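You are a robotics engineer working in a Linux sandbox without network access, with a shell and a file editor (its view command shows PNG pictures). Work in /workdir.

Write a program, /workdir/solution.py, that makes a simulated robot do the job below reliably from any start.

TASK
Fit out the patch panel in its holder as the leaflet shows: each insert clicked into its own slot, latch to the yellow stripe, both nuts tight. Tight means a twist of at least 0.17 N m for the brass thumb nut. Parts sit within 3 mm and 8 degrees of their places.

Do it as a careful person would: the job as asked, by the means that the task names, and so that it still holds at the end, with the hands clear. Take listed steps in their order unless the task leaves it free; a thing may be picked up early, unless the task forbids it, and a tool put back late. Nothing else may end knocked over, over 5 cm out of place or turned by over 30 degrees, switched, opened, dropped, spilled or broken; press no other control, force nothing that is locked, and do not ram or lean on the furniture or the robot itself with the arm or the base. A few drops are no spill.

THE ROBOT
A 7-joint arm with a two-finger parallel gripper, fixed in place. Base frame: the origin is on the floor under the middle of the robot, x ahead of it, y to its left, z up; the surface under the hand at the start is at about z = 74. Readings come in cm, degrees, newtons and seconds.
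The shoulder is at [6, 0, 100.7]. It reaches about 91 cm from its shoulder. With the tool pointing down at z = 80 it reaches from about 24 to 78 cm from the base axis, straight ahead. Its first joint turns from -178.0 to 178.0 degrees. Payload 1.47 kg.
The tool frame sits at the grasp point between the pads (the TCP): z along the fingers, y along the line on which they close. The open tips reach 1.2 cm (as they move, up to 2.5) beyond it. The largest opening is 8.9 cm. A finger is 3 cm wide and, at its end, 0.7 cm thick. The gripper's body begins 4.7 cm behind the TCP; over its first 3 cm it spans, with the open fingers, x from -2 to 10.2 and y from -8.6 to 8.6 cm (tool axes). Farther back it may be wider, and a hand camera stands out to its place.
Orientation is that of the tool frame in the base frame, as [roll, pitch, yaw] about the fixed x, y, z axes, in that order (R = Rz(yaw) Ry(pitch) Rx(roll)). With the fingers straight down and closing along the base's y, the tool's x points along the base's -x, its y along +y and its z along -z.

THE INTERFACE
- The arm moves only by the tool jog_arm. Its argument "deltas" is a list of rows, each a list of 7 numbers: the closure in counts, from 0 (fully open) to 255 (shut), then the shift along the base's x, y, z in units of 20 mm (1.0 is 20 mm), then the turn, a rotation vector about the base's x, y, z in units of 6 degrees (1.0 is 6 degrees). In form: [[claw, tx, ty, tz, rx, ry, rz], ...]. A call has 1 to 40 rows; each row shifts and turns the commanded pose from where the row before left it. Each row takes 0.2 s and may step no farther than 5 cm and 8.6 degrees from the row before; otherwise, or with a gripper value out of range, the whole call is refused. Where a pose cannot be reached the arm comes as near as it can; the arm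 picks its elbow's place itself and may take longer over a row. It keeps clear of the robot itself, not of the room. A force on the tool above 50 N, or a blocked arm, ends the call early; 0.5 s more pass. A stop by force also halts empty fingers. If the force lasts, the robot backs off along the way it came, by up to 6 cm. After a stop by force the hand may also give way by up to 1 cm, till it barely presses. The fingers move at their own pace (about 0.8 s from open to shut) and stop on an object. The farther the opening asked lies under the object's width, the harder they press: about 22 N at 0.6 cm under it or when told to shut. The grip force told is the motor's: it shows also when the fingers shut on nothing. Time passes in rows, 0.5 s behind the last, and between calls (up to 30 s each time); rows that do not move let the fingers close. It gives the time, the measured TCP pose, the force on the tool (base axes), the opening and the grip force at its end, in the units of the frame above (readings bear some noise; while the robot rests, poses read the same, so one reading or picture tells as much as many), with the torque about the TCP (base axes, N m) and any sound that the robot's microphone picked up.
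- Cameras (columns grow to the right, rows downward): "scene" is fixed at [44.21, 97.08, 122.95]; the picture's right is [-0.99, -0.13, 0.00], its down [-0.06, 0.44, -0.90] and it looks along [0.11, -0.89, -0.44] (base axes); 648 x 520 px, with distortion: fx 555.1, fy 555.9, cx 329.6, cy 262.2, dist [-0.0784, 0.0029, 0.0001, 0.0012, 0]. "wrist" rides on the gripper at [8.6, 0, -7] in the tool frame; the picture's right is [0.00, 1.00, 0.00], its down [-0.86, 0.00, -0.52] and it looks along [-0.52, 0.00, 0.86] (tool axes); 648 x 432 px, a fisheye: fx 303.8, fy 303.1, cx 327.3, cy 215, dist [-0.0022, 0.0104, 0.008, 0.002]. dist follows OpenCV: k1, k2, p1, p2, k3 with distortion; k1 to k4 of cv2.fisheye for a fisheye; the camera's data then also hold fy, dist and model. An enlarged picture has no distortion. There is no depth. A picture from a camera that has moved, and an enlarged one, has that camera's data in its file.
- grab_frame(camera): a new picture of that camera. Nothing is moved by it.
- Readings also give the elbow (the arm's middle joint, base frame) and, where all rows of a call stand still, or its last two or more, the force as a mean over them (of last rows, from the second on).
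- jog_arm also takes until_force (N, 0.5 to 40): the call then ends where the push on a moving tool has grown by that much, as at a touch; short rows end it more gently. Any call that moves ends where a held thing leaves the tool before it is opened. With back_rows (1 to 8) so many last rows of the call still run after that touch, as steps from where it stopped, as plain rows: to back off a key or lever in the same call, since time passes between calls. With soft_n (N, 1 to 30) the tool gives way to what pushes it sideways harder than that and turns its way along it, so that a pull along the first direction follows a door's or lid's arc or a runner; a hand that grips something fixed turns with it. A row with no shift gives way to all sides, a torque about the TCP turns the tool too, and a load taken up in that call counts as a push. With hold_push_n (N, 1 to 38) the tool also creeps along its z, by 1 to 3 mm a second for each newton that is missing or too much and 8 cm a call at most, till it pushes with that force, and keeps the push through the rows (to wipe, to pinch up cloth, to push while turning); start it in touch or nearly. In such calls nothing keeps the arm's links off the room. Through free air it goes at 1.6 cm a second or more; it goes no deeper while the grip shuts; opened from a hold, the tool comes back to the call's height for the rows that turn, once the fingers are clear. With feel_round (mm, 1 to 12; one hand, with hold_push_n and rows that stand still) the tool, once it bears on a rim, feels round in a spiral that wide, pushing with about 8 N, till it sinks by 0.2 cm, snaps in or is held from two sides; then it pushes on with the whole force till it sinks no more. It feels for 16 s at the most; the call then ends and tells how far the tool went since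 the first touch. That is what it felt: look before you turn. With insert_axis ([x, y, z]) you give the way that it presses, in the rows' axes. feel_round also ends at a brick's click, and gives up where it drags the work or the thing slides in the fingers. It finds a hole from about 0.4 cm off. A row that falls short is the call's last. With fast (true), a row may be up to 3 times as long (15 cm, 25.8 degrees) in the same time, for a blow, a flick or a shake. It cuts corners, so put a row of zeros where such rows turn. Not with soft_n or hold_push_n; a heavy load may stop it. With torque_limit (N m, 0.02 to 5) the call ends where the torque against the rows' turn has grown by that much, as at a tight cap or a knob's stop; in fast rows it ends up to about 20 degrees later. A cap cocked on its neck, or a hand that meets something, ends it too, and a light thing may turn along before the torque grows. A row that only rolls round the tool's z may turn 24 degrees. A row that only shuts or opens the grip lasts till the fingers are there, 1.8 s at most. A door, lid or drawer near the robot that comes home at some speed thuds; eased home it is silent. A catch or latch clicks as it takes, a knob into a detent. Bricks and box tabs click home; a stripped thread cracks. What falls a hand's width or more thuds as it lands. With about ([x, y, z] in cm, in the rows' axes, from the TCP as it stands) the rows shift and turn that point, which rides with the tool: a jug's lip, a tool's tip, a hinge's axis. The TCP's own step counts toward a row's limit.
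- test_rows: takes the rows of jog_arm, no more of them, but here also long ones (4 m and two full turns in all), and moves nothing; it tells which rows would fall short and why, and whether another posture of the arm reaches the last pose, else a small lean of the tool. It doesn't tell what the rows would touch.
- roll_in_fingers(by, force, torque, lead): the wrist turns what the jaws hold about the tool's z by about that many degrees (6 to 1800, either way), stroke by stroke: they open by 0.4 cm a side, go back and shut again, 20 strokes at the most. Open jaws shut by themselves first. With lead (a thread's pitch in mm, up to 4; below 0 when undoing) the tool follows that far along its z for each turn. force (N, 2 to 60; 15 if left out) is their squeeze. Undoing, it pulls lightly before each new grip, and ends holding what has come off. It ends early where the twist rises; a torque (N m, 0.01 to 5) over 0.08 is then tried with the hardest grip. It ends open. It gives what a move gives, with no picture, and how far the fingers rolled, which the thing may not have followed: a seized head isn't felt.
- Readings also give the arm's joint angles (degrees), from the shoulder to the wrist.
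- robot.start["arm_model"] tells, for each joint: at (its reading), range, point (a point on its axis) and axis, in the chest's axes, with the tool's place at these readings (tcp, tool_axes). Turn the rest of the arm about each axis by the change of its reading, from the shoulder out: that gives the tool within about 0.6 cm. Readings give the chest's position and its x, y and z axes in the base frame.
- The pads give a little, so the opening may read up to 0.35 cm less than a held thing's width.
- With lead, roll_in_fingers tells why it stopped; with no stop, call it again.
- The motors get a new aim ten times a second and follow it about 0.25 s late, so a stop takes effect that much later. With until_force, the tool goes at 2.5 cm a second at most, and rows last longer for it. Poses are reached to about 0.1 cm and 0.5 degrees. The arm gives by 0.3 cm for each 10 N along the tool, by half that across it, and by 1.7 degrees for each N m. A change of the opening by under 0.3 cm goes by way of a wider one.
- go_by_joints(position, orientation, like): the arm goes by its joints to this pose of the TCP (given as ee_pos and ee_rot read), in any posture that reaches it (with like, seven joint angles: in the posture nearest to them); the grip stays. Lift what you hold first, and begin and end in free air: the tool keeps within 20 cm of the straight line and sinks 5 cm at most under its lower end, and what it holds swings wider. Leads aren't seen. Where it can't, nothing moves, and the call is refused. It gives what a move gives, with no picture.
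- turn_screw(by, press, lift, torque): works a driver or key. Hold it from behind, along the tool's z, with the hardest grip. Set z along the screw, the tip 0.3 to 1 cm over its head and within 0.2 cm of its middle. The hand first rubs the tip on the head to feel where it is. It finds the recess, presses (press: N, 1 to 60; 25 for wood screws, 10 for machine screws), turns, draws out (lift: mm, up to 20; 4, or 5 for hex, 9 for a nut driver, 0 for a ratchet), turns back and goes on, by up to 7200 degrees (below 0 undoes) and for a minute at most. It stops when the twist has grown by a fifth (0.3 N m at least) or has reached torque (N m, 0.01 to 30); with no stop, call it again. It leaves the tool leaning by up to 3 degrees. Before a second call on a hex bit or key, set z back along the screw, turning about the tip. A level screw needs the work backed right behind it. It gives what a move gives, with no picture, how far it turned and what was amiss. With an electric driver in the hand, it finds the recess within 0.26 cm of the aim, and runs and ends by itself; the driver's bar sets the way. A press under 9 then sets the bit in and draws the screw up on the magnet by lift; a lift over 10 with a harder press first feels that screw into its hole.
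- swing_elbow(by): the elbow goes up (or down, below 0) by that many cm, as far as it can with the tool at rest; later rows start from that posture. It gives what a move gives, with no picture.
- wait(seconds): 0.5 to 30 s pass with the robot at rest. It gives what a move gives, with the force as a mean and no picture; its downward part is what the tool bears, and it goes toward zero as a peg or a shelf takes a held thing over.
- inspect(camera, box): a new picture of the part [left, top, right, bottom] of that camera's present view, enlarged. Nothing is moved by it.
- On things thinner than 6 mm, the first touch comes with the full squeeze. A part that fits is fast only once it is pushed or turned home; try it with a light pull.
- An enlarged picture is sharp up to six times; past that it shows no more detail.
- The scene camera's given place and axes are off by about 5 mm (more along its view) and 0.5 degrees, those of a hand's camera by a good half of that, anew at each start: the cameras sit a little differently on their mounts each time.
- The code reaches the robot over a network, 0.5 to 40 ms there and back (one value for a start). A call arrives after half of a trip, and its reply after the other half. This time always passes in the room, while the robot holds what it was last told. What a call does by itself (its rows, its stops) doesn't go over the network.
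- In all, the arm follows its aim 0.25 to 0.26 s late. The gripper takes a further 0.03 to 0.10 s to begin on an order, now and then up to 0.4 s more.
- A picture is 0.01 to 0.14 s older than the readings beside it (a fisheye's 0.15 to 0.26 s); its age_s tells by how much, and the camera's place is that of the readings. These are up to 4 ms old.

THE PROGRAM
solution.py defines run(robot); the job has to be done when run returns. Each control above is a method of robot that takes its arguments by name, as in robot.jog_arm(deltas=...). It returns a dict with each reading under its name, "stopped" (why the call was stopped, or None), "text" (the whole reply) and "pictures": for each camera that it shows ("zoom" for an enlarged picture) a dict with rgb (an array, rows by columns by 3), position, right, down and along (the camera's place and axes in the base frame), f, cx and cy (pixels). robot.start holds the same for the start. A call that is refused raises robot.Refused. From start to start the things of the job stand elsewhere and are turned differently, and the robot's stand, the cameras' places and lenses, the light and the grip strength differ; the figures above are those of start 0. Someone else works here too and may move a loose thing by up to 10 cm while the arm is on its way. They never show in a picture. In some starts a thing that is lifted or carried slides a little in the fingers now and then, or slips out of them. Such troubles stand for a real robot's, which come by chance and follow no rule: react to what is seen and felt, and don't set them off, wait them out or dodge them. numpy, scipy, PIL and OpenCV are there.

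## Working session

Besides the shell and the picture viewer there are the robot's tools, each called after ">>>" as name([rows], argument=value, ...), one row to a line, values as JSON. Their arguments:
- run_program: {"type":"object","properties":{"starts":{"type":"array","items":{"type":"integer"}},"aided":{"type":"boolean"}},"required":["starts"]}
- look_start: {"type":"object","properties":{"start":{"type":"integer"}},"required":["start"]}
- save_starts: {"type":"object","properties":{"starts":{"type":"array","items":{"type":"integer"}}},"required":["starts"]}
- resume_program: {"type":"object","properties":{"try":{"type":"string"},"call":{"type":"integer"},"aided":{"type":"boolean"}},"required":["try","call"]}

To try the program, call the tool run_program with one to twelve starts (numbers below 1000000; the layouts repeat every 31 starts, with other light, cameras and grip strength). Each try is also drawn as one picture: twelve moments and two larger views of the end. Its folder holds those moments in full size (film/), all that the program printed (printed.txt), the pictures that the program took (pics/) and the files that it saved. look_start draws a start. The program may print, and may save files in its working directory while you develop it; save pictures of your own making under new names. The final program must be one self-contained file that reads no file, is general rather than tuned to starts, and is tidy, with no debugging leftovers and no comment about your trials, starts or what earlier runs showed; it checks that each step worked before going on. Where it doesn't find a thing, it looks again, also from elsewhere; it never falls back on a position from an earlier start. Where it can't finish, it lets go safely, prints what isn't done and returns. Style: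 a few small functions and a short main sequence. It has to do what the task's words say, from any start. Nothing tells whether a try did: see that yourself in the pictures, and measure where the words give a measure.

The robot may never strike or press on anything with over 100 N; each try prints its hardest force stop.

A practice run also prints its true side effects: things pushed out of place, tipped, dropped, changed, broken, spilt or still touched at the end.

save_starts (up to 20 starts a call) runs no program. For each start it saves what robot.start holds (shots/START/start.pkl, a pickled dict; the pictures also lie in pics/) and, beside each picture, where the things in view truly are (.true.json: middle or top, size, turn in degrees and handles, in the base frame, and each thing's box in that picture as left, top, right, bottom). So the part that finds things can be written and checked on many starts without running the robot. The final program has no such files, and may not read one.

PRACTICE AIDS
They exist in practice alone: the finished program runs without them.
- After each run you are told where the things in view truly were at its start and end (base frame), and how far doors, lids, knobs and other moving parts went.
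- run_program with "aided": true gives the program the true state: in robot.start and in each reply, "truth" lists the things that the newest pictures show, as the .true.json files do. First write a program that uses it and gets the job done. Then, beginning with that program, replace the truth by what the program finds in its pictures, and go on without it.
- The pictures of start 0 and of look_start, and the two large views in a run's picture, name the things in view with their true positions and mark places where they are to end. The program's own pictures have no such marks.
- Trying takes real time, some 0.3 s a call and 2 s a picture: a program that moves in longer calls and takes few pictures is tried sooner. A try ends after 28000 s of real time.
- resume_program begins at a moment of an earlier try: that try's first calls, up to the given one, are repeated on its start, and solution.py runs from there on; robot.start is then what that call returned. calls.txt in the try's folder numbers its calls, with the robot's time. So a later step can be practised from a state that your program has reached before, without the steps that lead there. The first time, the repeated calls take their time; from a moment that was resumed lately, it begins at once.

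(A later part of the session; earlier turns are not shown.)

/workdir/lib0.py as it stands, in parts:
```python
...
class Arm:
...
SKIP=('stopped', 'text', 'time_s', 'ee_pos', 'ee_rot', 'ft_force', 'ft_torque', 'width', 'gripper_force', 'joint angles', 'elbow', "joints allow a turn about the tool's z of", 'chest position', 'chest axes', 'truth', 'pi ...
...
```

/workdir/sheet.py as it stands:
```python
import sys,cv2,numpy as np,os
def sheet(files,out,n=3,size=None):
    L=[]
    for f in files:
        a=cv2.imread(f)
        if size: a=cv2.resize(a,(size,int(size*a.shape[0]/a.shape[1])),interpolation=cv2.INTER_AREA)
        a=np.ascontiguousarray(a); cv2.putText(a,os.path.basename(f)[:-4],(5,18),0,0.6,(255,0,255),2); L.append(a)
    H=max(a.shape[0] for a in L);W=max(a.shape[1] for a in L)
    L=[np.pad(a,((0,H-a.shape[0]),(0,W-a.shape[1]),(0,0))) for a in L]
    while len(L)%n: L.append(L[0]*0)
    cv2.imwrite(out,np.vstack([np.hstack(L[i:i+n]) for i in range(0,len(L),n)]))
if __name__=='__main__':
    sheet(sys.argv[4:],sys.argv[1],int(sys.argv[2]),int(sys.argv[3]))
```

>>> run_program(starts=[1])

```text
start 1: the program ran to its end; ended at 302 s after 88 calls; force stops 0; side effects: none; picture: runs/009_start1/film.png
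truly, at the start (base frame, cm): cable bar middle [53.7, 15.7, 74.5], turned 9.0 degrees; long spacer middle [57.1, 37.0, 75.8], turned -138.0 degrees; long spacer middle [64.0, -7.2, 75.8], turned -107.0 degrees; blue keystone jack middle [80.4, 22.1, 75.6], turned 165.0 degrees; yellow keystone jack middle [50.5, 6.3, 75.6], turned -64.0 degrees; blank insert middle [80.0, 14.5, 75.2], turned -41.0 degrees; red keystone jack middle [76.9, 37.1, 75.6], turned 110.0 degrees; green keystone jack middle [65.0, 3.5, 75.6], turned 117.0 degrees; white keystone jack middle [80.5, 8.4, 75.6], turned 161.0 degrees; blank insert middle [64.5, 24.7, 75.2], turned -94.0 degrees; orange keystone jack middle [62.7, 9.1, 75.6], turned 30.0 degrees; brass thumb nut middle [66.5, 32.5, 74.7], turned -169.0 degrees; brass thumb nut middle [82.0, -6.3, 74.7], turned 70.0 degrees; patch panel middle [72.5, 11.0, 78.6], turned -90.0 degrees
truly, at the end (base frame, cm): cable bar middle [72.5, 11.1, 80.3], turned 90.0 degrees; long spacer middle [72.4, 22.4, 78.0], turned -138.0 degrees; long spacer middle [72.5, -0.2, 78.0], turned -109.0 degrees; blue keystone jack middle [80.4, 22.1, 75.6], turned 165.0 degrees; yellow keystone jack middle [50.5, 6.3, 75.6], turned -64.0 degrees; blank insert middle [80.0, 14.5, 75.2], turned -41.0 degrees; red keystone jack middle [76.9, 37.1, 75.6], turned 110.0 degrees; green keystone jack middle [65.0, 3.5, 75.6], turned 117.0 degrees; white keystone jack middle [80.5, 8.4, 75.6], turned 161.0 degrees; blank insert middle [64.5, 24.7, 75.2], turned -94.0 degrees; orange keystone jack middle [62.7, 9.1, 75.6], turned 30.0 degrees; brass thumb nut middle [72.5, 22.4, 81.5], turned 112.0 degrees; brass thumb nut middle [82.0, -6.3, 74.7], turned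 70.0 degrees; patch panel middle [72.4, 11.1, 78.6], turned -90.0 degrees; patch panel leaflet middle [96.8, 14.3, 87.3], turned -87.0 degrees; grey washing basket middle [58.0, 62.4, 76.0], turned -90.0 degrees
7 -77.9 None {'mean force': [-0.09, 0.01, 0.82]}
open 70.2 [72.56, 11.13, 82.44] [179.8, 0.0, 89.8] w 2.92 0.1 F [0.4, 0.5, 0.3] [-0.01, -0.01, -0.01] J7 -78.3 None {'mean force': [-0.14, 0.05, 0.29]}
fine2 76.7 [66.46, 32.48, 76.76] [-179.9, 0.1, 89.9] w 4.32 0.1 F [0.4, -0.6, 0.1] [-0.05, 0.08, 0.0] J7 -58.3 None {}
close 77.8 [66.43, 32.49, 76.75] [-179.8, 0.1, 89.9] w 2.32 23.9 F [-0.6, 0.7, 0.6] [-0.02, 0.04, 0.03] J7 -58.3 None {'mean force': [0.09, 0.08, 0.36]}
fine2 82.4 [72.58, 22.33, 85.21] [-180.0, 0.0, 89.9] w 2.32 24.2 F [-0.4, 0.0, -0.9] [0.03, -0.03, 0.01] J7 -68.9 None {}
down 86.0 [72.54, 22.33, 84.12] [-179.9, -0.1, 89.9] w 2.32 24.5 F [0.5, 0.8, -0.9] [0.02, 0.08, 0.01] J7 -68.9 stopped in row 15: the force on the tool changed by as much as was asked; the commanded pose now lies on the row's line, as far along as the tool got {'stopped in row 15': "the force on the tool changed by as much as was asked; the commanded pose now lies on the row's line, as far along as the tool got"}
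rest 87.1 [72.55, 22.33, 84.12] [179.9, 0.0, 89.9] w 2.32 24.2 F [-3.2, 1.5, 1.8] [0.04, 0.16, 0.02] J7 -68.8 None {'mean force': [-1.61, 0.94, 0.43]}
roll 148.0 [72.44, 22.26, 83.75] [179.7, -0.4, -150.1] w 3.55 0.0 F [0.1, -0.2, -0.7] [-0.01, -0.02, 0.02] J7 161.1 None {'mean force': [0.13, -0.19, -0.12], 'fingers rolled': 1140.0, 'strokes': 7}
time_s: 148.0
ee_pos: [72.44, 22.26, 83.75]
ee_rot: [179.7, -0.4, -150.1]
ft_force: [0.1, -0.2, -0.7]
mean force: [0.13, -0.19, -0.12]
ft_torque: [-0.01, -0.02, 0.02]
width: 3.55
gripper_force: 0.0
joint angles: [28.3, 60.2, -22.2, 48.9, 20.2, 74.4, 161.1]
elbow: [31.33, 11.53, 111.09]
chest position: [-0.01, -0.0, 100.7]
chest axes: [[1.0, 0.0, 0.0], [0.0, 1.0, 0.0], [0.0, 0.0, 1.0]]
fingers rolled: 1140.0
strokes: 7
roll 223.1 [72.48, 22.45, 83.45] [179.3, 1.3, -62.3] w 3.55 0.2 F [0.5, -0.3, 0.4] [0.03, -0.02, 0.02] J7 78.1 the twist at the wrist rose to the torque asked for {'mean force': [-0.18, 0.02, -0.08], 'fingers rolled': 1030.0, 'strokes': 8}
roll 273.2 [72.46, 22.39, 83.34] [-179.5, -1.2, 143.5] w 3.55 0.0 F [-0.4, 0.3, -0.2] [0.02, -0.02, 0.01] J7 -118.0 the twist at the wrist rose to the torque asked for {'mean force': [-0.16, 0.14, -0.19], 'fingers rolled': 388.0, 'strokes': 6}
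roll 302.4 [72.55, 22.4, 83.37] [-179.9, 1.4, 3.9] w 3.55 0.1 F [0.7, 0.0, -0.5] [0.0, 0.0, 0.02] J7 14.7 the twist at the wrist rose to the torque asked for {'mean force': [0.11, 0.19, 0.16], 'fingers rolled': 254.0, 'strokes': 4}
```

```bash
cd /workdir; cut -c1-170 runs/009_start1/printed.txt | head -24; d=runs/009_start1; python3 sheet.py tmp/a.png 4 450 $d/s0?.png $d/t?.png $d/n[012346].png $d/pics/*wrist.png; ls $d/pics/*wrist.png
```

```text
gbj 2.5 [50.02, -5.06, 89.98] [-179.8, 0.0, 90.0] w 8.88 0.1 F [0.3, 0.0, -0.2] [-0.01, 0.03, 0.02] J7 -96.6 None {}
fine2 7.3 [63.99, -7.22, 78.72] [-179.9, -0.4, 90.0] w 3.64 0.0 F [0.0, 0.7, -0.2] [0.0, 0.01, -0.03] J7 -97.7 None {}
close 8.4 [64.01, -7.22, 78.61] [-179.9, -0.4, 90.0] w 1.31 23.5 F [-0.6, 0.9, 0.0] [0.01, 0.01, 0.0] J7 -97.7 None {'mean force': [0.0, -0.02, -0.25]}
fine4 14.5 [72.58, -0.27, 87.1] [179.9, 0.0, 90.0] w 1.31 23.4 F [-0.8, 0.1, -0.2] [-0.01, -0.02, -0.02] J7 -89.6 None {}
down 19.4 [72.61, -0.23, 80.81] [179.9, 0.0, 90.0] w 1.31 23.8 F [-2.0, -1.1, 3.9] [0.03, 0.08, 0.02] J7 -89.4 None {}
rest 20.5 [72.61, -0.23, 80.81] [179.9, 0.0, 90.0] w 1.31 23.6 F [-1.3, -0.5, 3.9] [0.03, 0.05, 0.03] J7 -89.4 None {'mean force': [-1.77, -0.04, 4.07]}
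open 22.1 [72.6, -0.22, 80.8] [179.9, 0.0, 90.0] w 2.93 0.0 F [0.1, 0.7, 0.1] [-0.01, -0.01, 0.01] J7 -89.4 None {'mean force': [0.11, 0.04, -0.09]}
fine1 29.8 [57.08, 36.99, 78.51] [179.7, 0.3, 90.0] w 3.65 0.0 F [0.2, -0.2, 0.0] [0.01, 0.02, 0.0] J7 -50.0 None {}
close 30.9 [57.04, 36.95, 78.47] [179.7, 0.3, 90.0] w 1.37 24.0 F [-0.3, -0.1, 0.9] [0.0, -0.02, -0.01] J7 -50.0 None {'mean force': [-0.29, -0.16, -0.01]}
fine3 36.9 [72.54, 22.35, 87.05] [179.9, 0.4, 90.0] w 1.37 24.2 F [-0.4, -0.6, -0.5] [0.03, -0.01, -0.03] J7 -69.4 None {}
down 41.8 [72.51, 22.36, 80.69] [179.8, 0.3, 90.0] w 1.37 23.9 F [-0.3, 0.7, 2.3] [-0.02, 0.0, 0.04] J7 -69.0 None {}
rest 42.9 [72.51, 22.36, 80.69] [179.8, 0.3, 90.0] w 1.37 23.9 F [1.0, -1.1, 3.2] [0.02, 0.0, 0.02] J7 -69.0 None {'mean force': [0.28, -0.36, 2.52]}
open 43.9 [72.51, 22.37, 80.57] [179.8, 0.3, 90.0] w 3.01 0.1 F [0.2, -0.2, 0.3] [0.0, 0.0, 0.02] J7 -69.0 None {'mean force': [0.22, -0.16, 0.64]}
fine3 51.6 [53.72, 15.66, 76.69] [179.8, 0.0, 8.9] w 3.73 0.0 F [0.0, -0.1, -0.2] [-0.01, 0.01, 0.0] J7 6.5 None {}
close 52.8 [53.71, 15.67, 76.7] [179.9, -0.4, 8.9] w 1.39 24.0 F [1.2, 0.4, 0.6] [0.04, -0.15, -0.01] J7 6.4 None {'mean force': [0.02, 0.02, -0.16]}
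fine7 62.8 [72.56, 11.03, 85.22] [-179.9, 0.2, 89.7] w 1.39 24.1 F [0.1, 0.4, -1.2] [0.0, -0.03, 0.0] J7 -78.4 None {}
down 68.0 [72.57, 11.13, 82.44] [179.7, 0.8, 89.8] w 1.39 24.0 F [-0.2, 0.6, 0.2] [-0.01, 0.02, 0.0] J7 -77.7 stopped in row 22: the force on the tool changed by as much 
rest 69.1 [72.57, 11.12, 82.46] [179.9, 0.7, 89.8] w 1.39 24.1 F [0.7, 0.0, 0.7] [-0.17, -0.05, 0.02] J7 -77.9 None {'mean force': [-0.09, 0.01, 0.82]}
open 70.2 [72.56, 11.13, 82.44] [179.8, 0.0, 89.8] w 2.92 0.1 F [0.4, 0.5, 0.3] [-0.01, -0.01, -0.01] J7 -78.3 None {'mean force': [-0.14, 0.05, 0.29]}
fine2 76.7 [66.46, 32.48, 76.76] [-179.9, 0.1, 89.9] w 4.32 0.1 F [0.4, -0.6, 0.1] [-0.05, 0.08, 0.0] J7 -58.3 None {}
close 77.8 [66.43, 32.49, 76.75] [-179.8, 0.1, 89.9] w 2.32 23.9 F [-0.6, 0.7, 0.6] [-0.02, 0.04, 0.03] J7 -58.3 None {'mean force': [0.09, 0.08, 0.36]}
fine2 82.4 [72.58, 22.33, 85.21] [-180.0, 0.0, 89.9] w 2.32 24.2 F [-0.4, 0.0, -0.9] [0.03, -0.03, 0.01] J7 -68.9 None {}
down 86.0 [72.54, 22.33, 84.12] [-179.9, -0.1, 89.9] w 2.32 24.5 F [0.5, 0.8, -0.9] [0.02, 0.08, 0.01] J7 -68.9 stopped in row 15: the force on the tool changed by as muc
rest 87.1 [72.55, 22.33, 84.12] [179.9, 0.0, 89.9] w 2.32 24.2 F [-3.2, 1.5, 1.8] [0.04, 0.16, 0.02] J7 -68.8 None {'mean force': [-1.61, 0.94, 0.43]}
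runs/009_start1/pics/000_wrist.png
runs/009_start1/pics/050_wrist.png
runs/009_start1/pics/069_wrist.png
```

View /workdir/tmp/a.png

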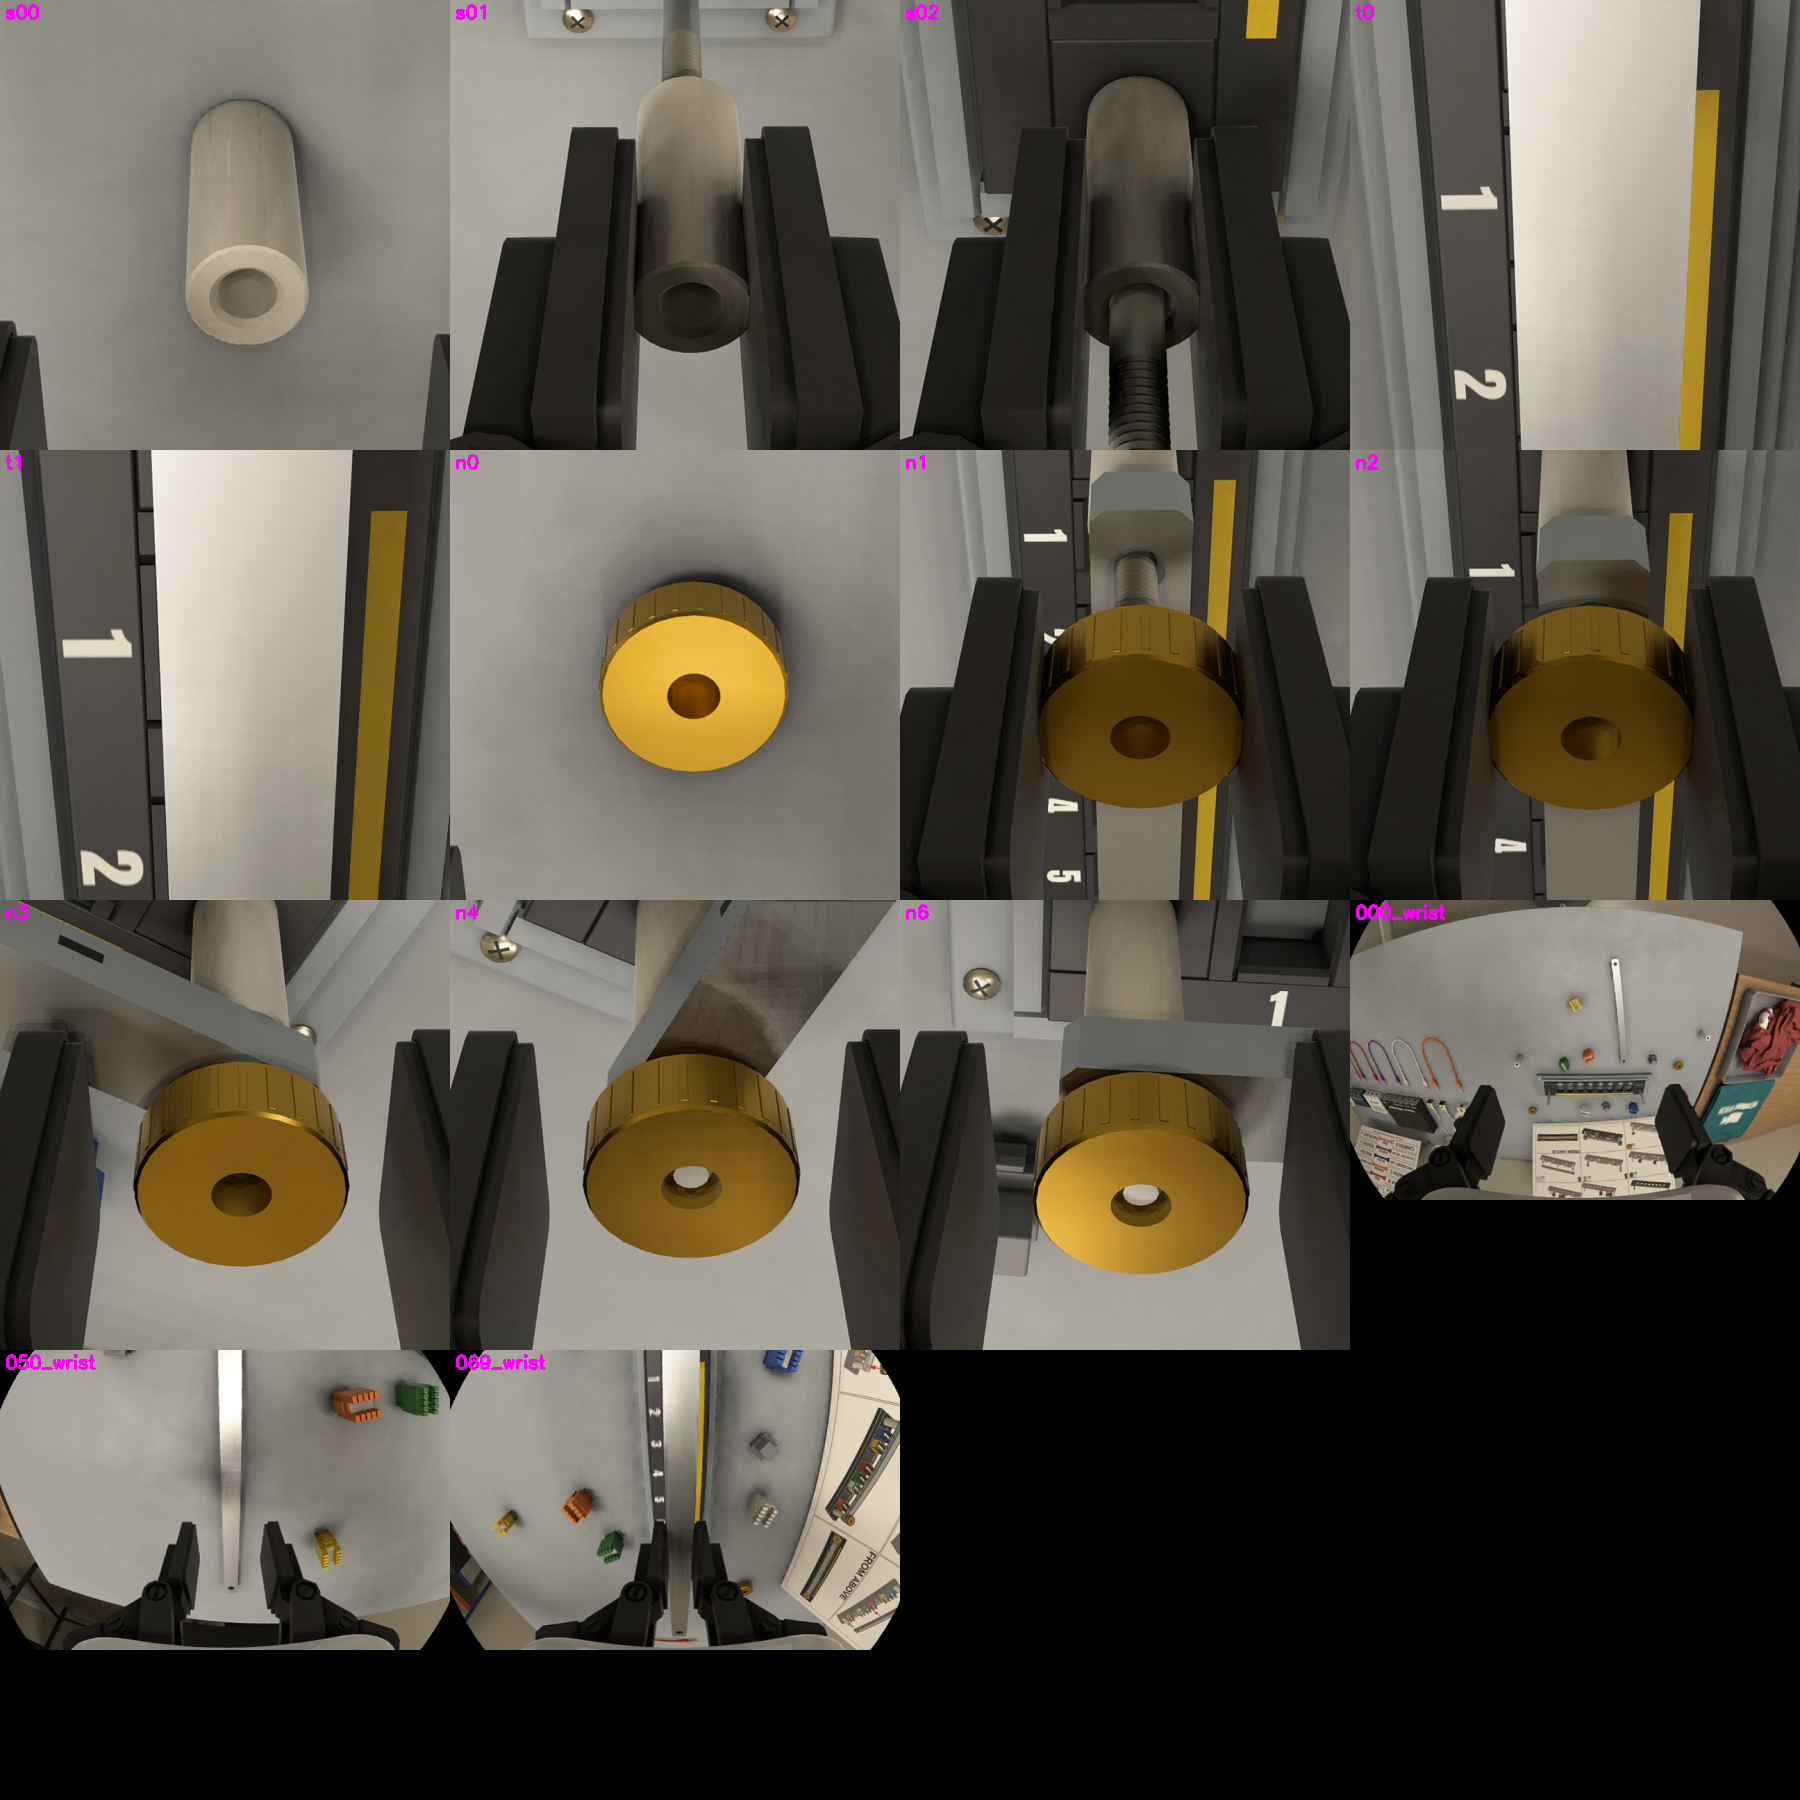

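```bash
cd /workdir
tail -14 runs/009_start1/calls.txt
cat lib0.py > solution.py; cat >> solution.py <<'E'
def run(robot):
    a=Arm(robot)
    def s(t): 
        r=a.r; print(t,r['time_s'],r['ee_pos'],r['ee_rot'],'w',r['width'],r['gripper_force'],'F',r['ft_force'],r['ft_torque'],'J7',r['joint angles'][6],r['stopped'],{k:v for k,v in r.items() if k not in SKIP})
    def turn(deg,n,t,dz=0,**k):
        a.r=robot.jog_arm(deltas=[[a.claw,0,0,dz/2/n,0,0,deg/n/6]]*n,**k); s(t)
    a.claw=155
    turn(150+90,12,'back')
    for i in range(8):
        a.claw=255; turn(0,1,'close')
        turn(-240,12,'turn',dz=-0.067,torque_limit=0.1)
        turn(0,3,'rest')
        if a.r['ft_torque'][2]>0.05 or a.r['ft_torque'][2]<-0.05: break
        a.claw=155; turn(0,1,'open')
        b=a.r['joint angles'][6]+80
        turn(b,12,'back')
    a.claw=155; turn(0,1,'open'); turn(60,4,'back'); a.claw=255; turn(0,1,'close')
    for i in range(20):
        turn(-2,1,'inch')
E
```

```text
75 81.7 s jog_arm
76 82.4 s jog_arm
77 82.4 s inspect
78 86.0 s jog_arm
79 87.1 s jog_arm
80 87.1 s inspect
81 148.0 s roll_in_fingers
82 148.0 s inspect
83 223.1 s roll_in_fingers
84 223.1 s inspect
85 273.2 s roll_in_fingers
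86 273.2 s inspect
87 302.4 s roll_in_fingers
88 302.4 s inspect
```

>>> resume_program(try="runs/009_start1", call=81)

```text
start 1: the program ran to its end; ended at 235 s after 64 calls; force stops 0; side effects: panel nut is still touched; picture: runs/010_start1/film.png
truly, at the start (base frame, cm): cable bar middle [53.7, 15.7, 74.5], turned 9.0 degrees; long spacer middle [57.1, 37.0, 75.8], turned -138.0 degrees; long spacer middle [64.0, -7.2, 75.8], turned -107.0 degrees; blue keystone jack middle [80.4, 22.1, 75.6], turned 165.0 degrees; yellow keystone jack middle [50.5, 6.3, 75.6], turned -64.0 degrees; blank insert middle [80.0, 14.5, 75.2], turned -41.0 degrees; red keystone jack middle [76.9, 37.1, 75.6], turned 110.0 degrees; green keystone jack middle [65.0, 3.5, 75.6], turned 117.0 degrees; white keystone jack middle [80.5, 8.4, 75.6], turned 161.0 degrees; blank insert middle [64.5, 24.7, 75.2], turned -94.0 degrees; orange keystone jack middle [62.7, 9.1, 75.6], turned 30.0 degrees; brass thumb nut middle [66.5, 32.5, 74.7], turned -169.0 degrees; brass thumb nut middle [82.0, -6.3, 74.7], turned 70.0 degrees; patch panel middle [72.5, 11.0, 78.6], turned -90.0 degrees
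truly, at the end (base frame, cm): cable bar middle [72.5, 11.0, 80.3], turned 90.0 degrees; long spacer middle [72.6, 22.4, 78.0], turned -139.0 degrees; long spacer middle [72.5, -0.3, 78.0], turned -109.0 degrees; blue keystone jack middle [80.4, 22.1, 75.6], turned 165.0 degrees; yellow keystone jack middle [50.5, 6.3, 75.6], turned -64.0 degrees; blank insert middle [80.0, 14.5, 75.2], turned -41.0 degrees; red keystone jack middle [76.9, 37.1, 75.6], turned 110.0 degrees; green keystone jack middle [65.0, 3.5, 75.6], turned 117.0 degrees; white keystone jack middle [80.5, 8.4, 75.6], turned 161.0 degrees; blank insert middle [64.5, 24.7, 75.2], turned -94.0 degrees; orange keystone jack middle [62.7, 9.1, 75.6], turned 30.0 degrees; brass thumb nut middle [72.5, 22.3, 81.5], turned 167.0 degrees; patch panel middle [72.5, 11.0, 78.6], turned -90.0 degrees; patch panel leaflet middle [96.8, 14.3, 87.3], turned -87.0 degrees; grey washing basket middle [58.0, 62.4, 76.0], turned -90.0 degrees; red t-shirt middle [56.9, 63.0, 77.3]
4] [0.05, 0.01, -0.01] J7 -136.4 None {'mean force': [-0.17, 0.38, -0.03]}
inch 220.4 [72.47, 22.34, 83.44] [179.9, 0.1, 162.0] w 2.37 23.5 F [0.6, 0.1, 0.6] [0.03, -0.05, 0.05] J7 -134.6 None {}
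inch 221.2 [72.47, 22.34, 83.43] [179.8, 0.1, 160.0] w 2.37 23.7 F [0.6, -0.1, -0.5] [0.0, -0.01, 0.07] J7 -132.7 None {}
inch 221.9 [72.46, 22.35, 83.42] [179.8, 0.1, 158.0] w 2.37 23.6 F [-0.5, 0.0, 0.0] [0.0, 0.04, 0.04] J7 -130.8 None {}
inch 222.6 [72.47, 22.37, 83.42] [179.9, 0.1, 156.3] w 2.33 23.9 F [-0.9, 0.0, 1.0] [-0.02, 0.0, 0.06] J7 -129.2 None {}
inch 223.3 [72.47, 22.38, 83.42] [179.9, 0.1, 154.2] w 2.33 23.7 F [-1.2, 0.6, 0.3] [-0.01, 0.01, 0.1] J7 -127.2 None {}
inch 224.2 [72.48, 22.38, 83.42] [179.9, 0.0, 152.3] w 2.33 24.3 F [-0.2, 2.2, 0.3] [0.03, -0.04, 0.15] J7 -125.4 None {}
inch 224.9 [72.5, 22.37, 83.42] [179.9, 0.0, 150.4] w 2.33 23.6 F [0.2, 0.9, 0.6] [0.0, 0.05, 0.25] J7 -123.6 None {}
inch 226.3 [72.5, 22.37, 83.44] [179.8, 0.0, 148.2] w 2.36 23.3 F [0.0, 0.0, -1.5] [0.07, -0.05, 0.15] J7 -121.6 None {}
inch 227.1 [72.48, 22.36, 83.49] [179.8, -0.1, 146.5] w 2.36 23.8 F [-0.7, 0.1, -0.4] [0.0, 0.0, 0.17] J7 -120.0 None {}
inch 227.8 [72.52, 22.34, 83.5] [179.9, 0.1, 144.4] w 2.36 23.7 F [-1.6, 1.3, -0.4] [0.02, 0.04, 0.22] J7 -117.9 None {}
inch 228.5 [72.54, 22.31, 83.49] [179.9, 0.1, 142.2] w 2.36 23.9 F [-0.9, 0.9, -0.4] [-0.05, 0.01, 0.17] J7 -115.9 None {}
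inch 229.2 [72.55, 22.3, 83.45] [179.9, 0.1, 140.4] w 2.41 23.6 F [0.1, 1.0, -0.7] [-0.03, 0.04, 0.16] J7 -114.2 None {}
inch 229.9 [72.54, 22.31, 83.45] [-180.0, 0.1, 138.2] w 2.41 23.7 F [0.3, 1.3, 0.3] [-0.05, 0.02, 0.16] J7 -112.1 None {}
inch 230.6 [72.54, 22.31, 83.45] [-180.0, 0.0, 136.3] w 2.41 23.6 F [-0.4, 0.2, -0.3] [-0.02, -0.02, 0.14] J7 -110.3 None {}
inch 231.3 [72.54, 22.31, 83.45] [180.0, 0.0, 134.3] w 2.41 24.3 F [0.4, -1.0, 0.3] [0.03, 0.02, 0.13] J7 -108.4 None {}
inch 232.1 [72.53, 22.32, 83.46] [180.0, 0.0, 132.3] w 2.36 24.3 F [0.3, -0.4, 0.7] [0.02, -0.02, 0.09] J7 -106.5 None {}
inch 232.8 [72.53, 22.31, 83.46] [180.0, 0.0, 130.1] w 2.36 24.0 F [0.1, 0.7, 0.7] [0.05, -0.04, 0.06] J7 -104.5 None {}
inch 233.5 [72.53, 22.31, 83.47] [-179.9, 0.0, 128.2] w 2.36 23.9 F [-0.4, 0.9, 0.2] [-0.01, 0.0, 0.08] J7 -102.7 None {}
inch 234.2 [72.55, 22.29, 83.48] [-180.0, 0.0, 126.2] w 2.36 24.1 F [0.6, -0.2, 0.2] [0.04, 0.0, 0.05] J7 -100.9 None {}
inch 234.9 [72.54, 22.3, 83.48] [-179.9, 0.0, 124.4] w 2.32 23.6 F [0.4, -1.0, 0.3] [0.03, 0.0, 0.07] J7 -99.1 None {}
```

```bash
cd /workdir; cut -c1-260 $(ls -d runs/* | tail -1)/printed.txt
```

```text
back 152.7 [72.49, 22.32, 83.92] [179.6, -0.1, 89.6] w 3.56 0.0 F [0.7, -0.2, 0.0] [-0.03, -0.02, -0.01] J7 -65.6 None {}
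close 153.8 [72.51, 22.3, 83.92] [179.6, 0.0, 89.6] w 2.33 23.8 F [-0.4, 0.2, 0.0] [-0.03, 0.0, 0.02] J7 -65.6 None {'mean force': [-0.4, 0.06, 0.18]}
turn 156.7 [72.5, 22.3, 83.87] [179.8, 0.1, -150.5] w 2.33 24.2 F [0.5, 0.6, 0.6] [-0.06, 0.0, 0.03] J7 161.4 None {}
rest 157.8 [72.5, 22.3, 83.87] [179.8, 0.1, -150.5] w 2.33 24.1 F [-0.8, -1.2, -0.1] [0.0, -0.02, -0.01] J7 161.4 None {'mean force': [0.49, -0.09, 0.42]}
open 158.8 [72.5, 22.29, 83.87] [179.8, 0.1, -150.5] w 3.46 0.0 F [0.1, 0.3, -1.0] [0.02, 0.02, 0.0] J7 161.4 None {'mean force': [0.12, 0.03, -0.07]}
back 161.8 [72.47, 22.32, 83.8] [179.6, -0.1, 90.9] w 3.46 0.0 F [-0.3, 0.5, 0.1] [-0.01, -0.02, 0.04] J7 -66.7 None {}
close 162.9 [72.5, 22.32, 83.78] [179.6, -0.1, 90.9] w 2.33 24.3 F [0.9, 0.5, -0.1] [0.02, 0.03, 0.02] J7 -66.8 None {'mean force': [0.33, -0.08, -0.22]}
turn 165.8 [72.53, 22.26, 83.73] [179.7, 0.1, -149.1] w 2.33 24.5 F [-1.0, -0.7, 3.3] [-0.01, -0.01, -0.01] J7 160.1 None {}
rest 166.9 [72.53, 22.26, 83.73] [179.7, 0.1, -149.1] w 2.33 23.8 F [-0.8, -0.6, 3.0] [0.05, 0.0, 0.0] J7 160.1 None {'mean force': [-0.85, -0.03, 2.73]}
open 167.8 [72.51, 22.25, 83.59] [179.7, 0.1, -149.1] w 3.43 0.0 F [0.3, 0.6, 0.4] [-0.02, 0.01, -0.02] J7 160.1 None {'mean force': [-0.31, 0.19, 0.6]}
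back 170.9 [72.5, 22.3, 83.64] [179.5, -0.1, 91.0] w 3.43 0.1 F [-0.4, -0.3, -0.6] [-0.02, -0.07, 0.01] J7 -66.8 None {}
close 171.8 [72.5, 22.29, 83.64] [179.5, -0.1, 91.0] w 2.31 24.3 F [-0.2, 0.7, -1.1] [-0.01, 0.04, 0.01] J7 -66.8 None {'mean force': [0.26, -0.12, 0.02]}
turn 174.7 [72.5, 22.27, 83.58] [179.7, 0.1, -149.0] w 2.31 24.0 F [0.6, 0.8, 0.3] [-0.03, -0.11, -0.03] J7 160.0 None {}
rest 175.8 [72.54, 22.26, 83.58] [179.6, 0.0, -148.8] w 2.31 24.1 F [0.0, 3.0, -0.1] [-0.09, -0.03, 0.0] J7 159.9 None {'mean force': [-0.43, 2.0, 0.27]}
open 176.7 [72.54, 22.19, 83.54] [179.6, 0.0, -148.8] w 3.46 0.0 F [0.2, -0.1, -0.4] [-0.01, 0.0, 0.01] J7 159.8 None {'mean force': [-0.38, 0.69, 0.14]}
back 179.8 [72.55, 22.29, 83.48] [179.5, -0.1, 90.9] w 3.46 0.0 F [-0.2, -0.6, -0.3] [0.05, -0.01, 0.03] J7 -66.7 None {}
close 180.7 [72.54, 22.28, 83.5] [179.5, -0.1, 90.9] w 2.3 24.0 F [-1.1, -0.8, 0.5] [-0.03, -0.02, 0.02] J7 -66.7 None {'mean force': [-0.45, -0.15, -0.15]}
turn 183.6 [72.54, 22.27, 83.43] [179.6, 0.1, -149.4] w 2.3 24.0 F [-0.6, 0.4, 0.0] [0.0, 0.04, 0.01] J7 160.3 None {}
rest 184.7 [72.54, 22.27, 83.43] [179.6, 0.1, -149.3] w 2.3 23.8 F [-1.3, -0.3, 0.3] [0.02, 0.0, -0.03] J7 160.2 None {'mean force': [-0.4, 0.49, 0.03]}
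open 185.6 [72.54, 22.27, 83.43] [179.6, 0.1, -149.3] w 3.49 0.1 F [0.6, -0.9, 0.0] [0.01, 0.0, -0.01] J7 160.2 None {'mean force': [0.21, -0.11, 0.25]}
back 188.6 [72.6, 22.37, 83.53] [179.6, -0.2, 91.4] w 3.49 0.1 F [-0.7, -0.1, 0.7] [0.02, 0.02, 0.0] J7 -67.2 None {}
close 189.7 [72.52, 22.32, 83.53] [179.7, -0.2, 90.9] w 2.33 24.2 F [0.1, -0.2, 0.0] [0.02, -0.01, 0.02] J7 -66.8 None {'mean force': [0.05, 0.4, 0.37]}
turn 191.2 [72.54, 22.3, 83.42] [179.8, 0.1, 14.9] w 2.33 23.9 F [-1.1, -0.1, 0.3] [0.0, -0.01, -0.11] J7 5.0 stopped in row 6: the torque grew by the amount asked; the commanded pose is now the measured one {'stopped in row 6': 'the torque grew by the amount 
rest 192.3 [72.55, 22.3, 83.42] [179.8, 0.1, 15.0] w 2.33 23.3 F [-0.2, 0.0, 0.0] [-0.02, 0.03, -0.03] J7 4.9 None {'mean force': [-0.5, 0.32, -0.01]}
open 193.2 [72.59, 22.3, 83.47] [179.8, 0.1, 15.0] w 3.52 0.1 F [-0.4, 0.2, 0.1] [0.02, -0.01, -0.02] J7 4.9 None {'mean force': [0.0, 0.06, -0.24]}
back 196.1 [72.57, 22.33, 83.56] [179.6, 0.0, 100.0] w 3.52 0.0 F [0.4, 0.3, -0.2] [0.0, 0.01, -0.05] J7 -75.5 None {}
close 197.2 [72.55, 22.32, 83.55] [179.6, 0.1, 100.1] w 2.36 24.2 F [-1.5, 0.3, 0.1] [-0.03, -0.01, 0.05] J7 -75.5 None {'mean force': [-0.63, -0.4, 0.01]}
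turn 198.0 [72.49, 22.37, 83.47] [179.7, 0.1, 99.0] w 2.31 23.9 F [-1.0, -0.5, -0.3] [0.06, -0.01, -0.04] J7 -74.5 stopped in row 2: the torque grew by the amount asked; the commanded pose is now the measured one {'stopped in row 2': 'the torque grew by the am
rest 199.1 [72.5, 22.37, 83.47] [179.7, 0.1, 99.0] w 2.31 24.4 F [-0.5, -0.6, -0.1] [0.09, -0.02, 0.01] J7 -74.5 None {'mean force': [-0.06, 0.23, -0.15]}
open 200.0 [72.5, 22.36, 83.49] [179.6, 0.0, 99.0] w 3.52 0.2 F [-0.4, 0.3, -0.3] [0.02, 0.02, -0.02] J7 -74.5 None {'mean force': [0.08, 0.02, 0.05]}
back 202.9 [72.55, 22.3, 83.55] [179.6, 0.0, 104.3] w 3.52 0.1 F [0.1, -0.8, 0.9] [-0.04, 0.03, 0.03] J7 -79.7 None {}
close 204.1 [72.54, 22.3, 83.54] [179.6, 0.0, 104.3] w 2.38 24.1 F [0.0, -0.3, 1.0] [0.03, -0.03, 0.04] J7 -79.6 None {'mean force': [-0.41, -0.01, 0.06]}
turn 204.9 [72.52, 22.26, 83.47] [179.7, 0.1, 97.0] w 2.33 24.0 F [-0.5, -0.6, 0.4] [0.07, 0.01, -0.07] J7 -72.7 stopped in row 2: the torque grew by the amount asked; the commanded pose is now the measured one {'stopped in row 2': 'the torque grew by the amou
rest 206.0 [72.52, 22.27, 83.47] [179.7, 0.1, 97.1] w 2.33 23.8 F [0.2, -0.8, -0.4] [-0.09, 0.02, 0.0] J7 -72.8 None {'mean force': [-0.61, -0.79, 0.09]}
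open 206.9 [72.55, 22.3, 83.53] [179.7, 0.1, 97.1] w 3.55 0.1 F [0.1, -0.7, -0.1] [-0.03, 0.0, -0.02] J7 -72.8 None {'mean force': [0.05, -0.26, -0.48]}
back 209.8 [72.57, 22.31, 83.5] [179.7, 0.1, 104.2] w 3.55 0.0 F [0.1, -0.3, 0.4] [-0.01, -0.02, -0.01] J7 -79.5 None {}
close 210.8 [72.56, 22.31, 83.48] [179.8, 0.1, 104.1] w 2.38 23.9 F [0.1, -0.6, -0.3] [0.03, 0.01, 0.03] J7 -79.5 None {'mean force': [0.03, 0.29, 0.07]}
turn 211.7 [72.53, 22.31, 83.45] [179.9, 0.1, 94.3] w 2.33 23.8 F [-0.1, -0.6, 0.1] [0.04, 0.07, -0.1] J7 -70.2 stopped in row 2: the torque grew by the amount asked; the commanded pose is now the measured one {'stopped in row 2': 'the torque grew by the amoun
rest 212.8 [72.52, 22.31, 83.45] [179.9, 0.1, 94.3] w 2.33 24.4 F [0.2, 0.0, -0.2] [-0.05, 0.03, -0.03] J7 -70.3 None {'mean force': [-0.23, -0.33, -0.19]}
open 213.7 [72.53, 22.32, 83.45] [179.9, 0.1, 94.3] w 3.51 0.0 F [0.0, 0.0, -0.7] [0.02, 0.0, -0.01] J7 -70.3 None {'mean force': [-0.08, 0.19, -0.2]}
back 216.6 [72.57, 22.31, 83.54] [179.8, 0.1, 104.0] w 3.51 0.1 F [-0.2, 0.5, 0.1] [0.04, 0.02, 0.01] J7 -79.5 None {}
open 217.3 [72.51, 22.33, 83.44] [179.9, 0.1, 104.0] w 3.51 0.0 F [0.1, 0.2, 0.3] [0.0, 0.0, -0.01] J7 -79.5 None {'mean force': [-0.04, 0.1, 0.03]}
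back 218.6 [72.5, 22.34, 83.44] [179.8, 0.1, 164.3] w 3.51 0.2 F [0.3, 0.8, -0.1] [-0.01, 0.01, 0.03] J7 -136.9 None {}
close 219.7 [72.48, 22.34, 83.45] [179.8, 0.1, 163.8] w 2.37 24.3 F [0.8, 0.0, 0.4] [0.05, 0.01, -0.01] J7 -136.4 None {'mean force': [-0.17, 0.38, -0.03]}
inch 220.4 [72.47, 22.34, 83.44] [179.9, 0.1, 162.0] w 2.37 23.5 F [0.6, 0.1, 0.6] [0.03, -0.05, 0.05] J7 -134.6 None {}
inch 221.2 [72.47, 22.34, 83.43] [179.8, 0.1, 160.0] w 2.37 23.7 F [0.6, -0.1, -0.5] [0.0, -0.01, 0.07] J7 -132.7 None {}
inch 221.9 [72.46, 22.35, 83.42] [179.8, 0.1, 158.0] w 2.37 23.6 F [-0.5, 0.0, 0.0] [0.0, 0.04, 0.04] J7 -130.8 None {}
inch 222.6 [72.47, 22.37, 83.42] [179.9, 0.1, 156.3] w 2.33 23.9 F [-0.9, 0.0, 1.0] [-0.02, 0.0, 0.06] J7 -129.2 None {}
inch 223.3 [72.47, 22.38, 83.42] [179.9, 0.1, 154.2] w 2.33 23.7 F [-1.2, 0.6, 0.3] [-0.01, 0.01, 0.1] J7 -127.2 None {}
inch 224.2 [72.48, 22.38, 83.42] [179.9, 0.0, 152.3] w 2.33 24.3 F [-0.2, 2.2, 0.3] [0.03, -0.04, 0.15] J7 -125.4 None {}
inch 224.9 [72.5, 22.37, 83.42] [179.9, 0.0, 150.4] w 2.33 23.6 F [0.2, 0.9, 0.6] [0.0, 0.05, 0.25] J7 -123.6 None {}
inch 226.3 [72.5, 22.37, 83.44] [179.8, 0.0, 148.2] w 2.36 23.3 F [0.0, 0.0, -1.5] [0.07, -0.05, 0.15] J7 -121.6 None {}
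inch 227.1 [72.48, 22.36, 83.49] [179.8, -0.1, 146.5] w 2.36 23.8 F [-0.7, 0.1, -0.4] [0.0, 0.0, 0.17] J7 -120.0 None {}
inch 227.8 [72.52, 22.34, 83.5] [179.9, 0.1, 144.4] w 2.36 23.7 F [-1.6, 1.3, -0.4] [0.02, 0.04, 0.22] J7 -117.9 None {}
inch 228.5 [72.54, 22.31, 83.49] [179.9, 0.1, 142.2] w 2.36 23.9 F [-0.9, 0.9, -0.4] [-0.05, 0.01, 0.17] J7 -115.9 None {}
inch 229.2 [72.55, 22.3, 83.45] [179.9, 0.1, 140.4] w 2.41 23.6 F [0.1, 1.0, -0.7] [-0.03, 0.04, 0.16] J7 -114.2 None {}
inch 229.9 [72.54, 22.31, 83.45] [-180.0, 0.1, 138.2] w 2.41 23.7 F [0.3, 1.3, 0.3] [-0.05, 0.02, 0.16] J7 -112.1 None {}
inch 230.6 [72.54, 22.31, 83.45] [-180.0, 0.0, 136.3] w 2.41 23.6 F [-0.4, 0.2, -0.3] [-0.02, -0.02, 0.14] J7 -110.3 None {}
inch 231.3 [72.54, 22.31, 83.45] [180.0, 0.0, 134.3] w 2.41 24.3 F [0.4, -1.0, 0.3] [0.03, 0.02, 0.13] J7 -108.4 None {}
inch 232.1 [72.53, 22.32, 83.46] [180.0, 0.0, 132.3] w 2.36 24.3 F [0.3, -0.4, 0.7] [0.02, -0.02, 0.09] J7 -106.5 None {}
inch 232.8 [72.53, 22.31, 83.46] [180.0, 0.0, 130.1] w 2.36 24.0 F [0.1, 0.7, 0.7] [0.05, -0.04, 0.06] J7 -104.5 None {}
inch 233.5 [72.53, 22.31, 83.47] [-179.9, 0.0, 128.2] w 2.36 23.9 F [-0.4, 0.9, 0.2] [-0.01, 0.0, 0.08] J7 -102.7 None {}
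inch 234.2 [72.55, 22.29, 83.48] [-180.0, 0.0, 126.2] w 2.36 24.1 F [0.6, -0.2, 0.2] [0.04, 0.0, 0.05] J7 -100.9 None {}
inch 234.9 [72.54, 22.3, 83.48] [-179.9, 0.0, 124.4] w 2.32 23.6 F [0.4, -1.0, 0.3] [0.03, 0.0, 0.07] J7 -99.1 None {}
```

```bash
cd /workdir; grep -n "19[0-3]\.[0-9] s" runs/010_start1/calls.txt
cat lib0.py > solution.py; cat >> solution.py <<'E'
import time
def run(robot):
    a=Arm(robot)
    t0=time.time()
    robot.grab_frame(camera='wrist')
    def s(t): 
        r=a.r; n=[(x['centre'],x['yaw']) for x in r['truth'] if 'nut' in x['name'] and x['centre'][2]>78]
        print(t,r['time_s'],r['ee_pos'],r['ee_rot'][2],'w',r['width'],r['gripper_force'],'T',r['ft_torque'][2],n,(r['stopped'] or '')[:50],r.get('heard',''),r.get('fingers rolled',''))
    def turn(deg,n,t,dz=0,**k):
        a.r=robot.jog_arm(deltas=[[a.claw,0,0,dz/2/n,0,0,deg/n/6]]*n,**k); s(t)
    a.claw=155; turn(0,1,'open'); turn(120,6,'back',dz=0.08); a.claw=255; turn(0,1,'close')
    for i in range(40):
        turn(-3,1,'inch')
    for k in range(3):
        a.r=robot.roll_in_fingers(by=120,torque=0.3,force=60); s('roll')
    a.claw=255; turn(0,1,'close')
    for i in range(25):
        turn(3,1,'undo')
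    print(time.time()-t0)
E
```

```text
104:104 191.2 s jog_arm
105:105 192.3 s jog_arm
106:106 193.2 s jog_arm
```

>>> resume_program(try="runs/010_start1", call=105, aided=true)

```text
start 1: the program ran to its end; ended at 290 s after 73 calls; force stops 0; side effects: panel nut is still touched; picture: runs/011_start1/film.png
truly, at the start (base frame, cm): cable bar middle [53.7, 15.7, 74.5], turned 9.0 degrees; long spacer middle [57.1, 37.0, 75.8], turned -138.0 degrees; long spacer middle [64.0, -7.2, 75.8], turned -107.0 degrees; blue keystone jack middle [80.4, 22.1, 75.6], turned 165.0 degrees; yellow keystone jack middle [50.5, 6.3, 75.6], turned -64.0 degrees; blank insert middle [80.0, 14.5, 75.2], turned -41.0 degrees; red keystone jack middle [76.9, 37.1, 75.6], turned 110.0 degrees; green keystone jack middle [65.0, 3.5, 75.6], turned 117.0 degrees; white keystone jack middle [80.5, 8.4, 75.6], turned 161.0 degrees; blank insert middle [64.5, 24.7, 75.2], turned -94.0 degrees; orange keystone jack middle [62.7, 9.1, 75.6], turned 30.0 degrees; brass thumb nut middle [66.5, 32.5, 74.7], turned -169.0 degrees; brass thumb nut middle [82.0, -6.3, 74.7], turned 70.0 degrees; patch panel middle [72.5, 11.0, 78.6], turned -90.0 degrees
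truly, at the end (base frame, cm): cable bar middle [72.5, 11.0, 80.3], turned 90.0 degrees; long spacer middle [72.5, 22.4, 78.1], turned -138.0 degrees; long spacer middle [72.6, -0.2, 78.0], turned -108.0 degrees; blue keystone jack middle [80.4, 22.1, 75.6], turned 165.0 degrees; yellow keystone jack middle [50.5, 6.3, 75.6], turned -64.0 degrees; blank insert middle [80.0, 14.5, 75.2], turned -41.0 degrees; red keystone jack middle [76.9, 37.1, 75.6], turned 110.0 degrees; green keystone jack middle [65.0, 3.5, 75.6], turned 117.0 degrees; white keystone jack middle [80.5, 8.4, 75.6], turned 161.0 degrees; blank insert middle [64.5, 24.7, 75.2], turned -94.0 degrees; orange keystone jack middle [62.7, 9.1, 75.6], turned 30.0 degrees; brass thumb nut middle [72.4, 22.3, 81.6], turned -169.0 degrees; patch panel middle [72.5, 11.0, 78.6], turned -90.0 degrees; patch panel leaflet middle [96.8, 14.3, 87.3], turned -87.0 degrees; grey washing basket middle [58.0, 62.4, 76.0], turned -90.0 degrees; red t-shirt middle [56.9, 63.0, 77.3]
0.0
roll 270.1 [72.33, 22.32, 83.42] -103.7 w 3.54 0.0 T -0.01 [([72.4, 22.3, 81.5], 164.0)]   120.0
close 271.2 [72.38, 22.3, 83.45] -103.8 w 2.41 24.0 T 0.02 [([72.4, 22.3, 81.5], 164.0)]   
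undo 271.9 [72.36, 22.34, 83.45] -101.4 w 2.34 23.6 T -0.06 [([72.4, 22.3, 81.5], 164.0)]   
undo 272.6 [72.38, 22.36, 83.44] -98.0 w 2.34 24.3 T -0.06 [([72.4, 22.3, 81.5], 164.0)]   
undo 273.3 [72.38, 22.32, 83.45] -95.0 w 2.32 23.9 T -0.03 [([72.4, 22.3, 81.5], 164.0)]   
undo 274.0 [72.36, 22.37, 83.45] -92.4 w 2.32 24.1 T -0.14 [([72.4, 22.3, 81.5], 164.0)]   
undo 274.7 [72.39, 22.43, 83.45] -89.2 w 2.32 23.8 T -0.19 [([72.4, 22.3, 81.5], 164.0)]   
undo 275.4 [72.37, 22.38, 83.45] -86.4 w 2.36 23.9 T -0.2 [([72.4, 22.3, 81.5], 165.0)]   
undo 276.2 [72.38, 22.33, 83.46] -83.5 w 2.36 24.1 T -0.19 [([72.4, 22.3, 81.5], 165.0)]   
undo 276.9 [72.38, 22.37, 83.45] -80.1 w 2.36 23.6 T -0.16 [([72.4, 22.3, 81.5], 165.0)]   
undo 277.6 [72.4, 22.34, 83.44] -77.1 w 2.4 24.3 T -0.13 [([72.4, 22.3, 81.5], 165.0)]   
undo 278.3 [72.39, 22.41, 83.45] -74.2 w 2.4 24.3 T -0.1 [([72.4, 22.3, 81.5], 165.0)]   
undo 279.1 [72.34, 22.45, 83.46] -71.3 w 2.4 24.0 T -0.05 [([72.4, 22.3, 81.5], 166.0)]   
undo 280.0 [72.36, 22.48, 83.43] -68.0 w 2.35 24.2 T -0.04 [([72.4, 22.3, 81.5], 166.0)]   
undo 280.7 [72.39, 22.41, 83.44] -65.0 w 2.35 24.0 T -0.03 [([72.4, 22.3, 81.5], 166.0)]   
undo 281.4 [72.4, 22.38, 83.44] -62.0 w 2.3 23.9 T -0.08 [([72.4, 22.3, 81.5], 166.0)]   
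undo 282.1 [72.37, 22.42, 83.44] -59.2 w 2.3 24.5 T -0.12 [([72.4, 22.3, 81.5], 166.0)]   
undo 283.6 [72.37, 22.4, 83.44] -56.1 w 2.3 23.6 T -0.12 [([72.4, 22.3, 81.5], 166.0)]   
undo 284.3 [72.37, 22.38, 83.47] -53.5 w 2.35 23.8 T -0.25 [([72.4, 22.3, 81.5], 167.0)]   
undo 285.0 [72.35, 22.35, 83.48] -50.1 w 2.35 24.7 T -0.18 [([72.4, 22.3, 81.5], 170.0)]   
undo 285.7 [72.35, 22.35, 83.48] -47.3 w 2.35 24.1 T -0.15 [([72.4, 22.3, 81.5], 173.0)]   
undo 286.4 [72.35, 22.35, 83.49] -44.1 w 2.35 23.3 T -0.11 [([72.4, 22.3, 81.5], 176.0)]   
undo 287.1 [72.34, 22.34, 83.49] -41.1 w 2.35 24.2 T -0.1 [([72.4, 22.3, 81.6], 179.0)]   
undo 287.9 [72.34, 22.34, 83.5] -38.3 w 2.35 24.5 T -0.08 [([72.4, 22.3, 81.6], -178.0)]   
undo 288.6 [72.33, 22.35, 83.5] -35.2 w 2.35 23.9 T -0.11 [([72.4, 22.3, 81.6], -175.0)]   
undo 289.3 [72.33, 22.36, 83.5] -32.2 w 2.35 23.9 T -0.04 [([72.4, 22.3, 81.6], -172.0)]   
undo 290.0 [72.33, 22.36, 83.5] -28.9 w 2.35 23.4 T -0.03 [([72.4, 22.3, 81.6], -169.0)]   
183.1004409790039
```

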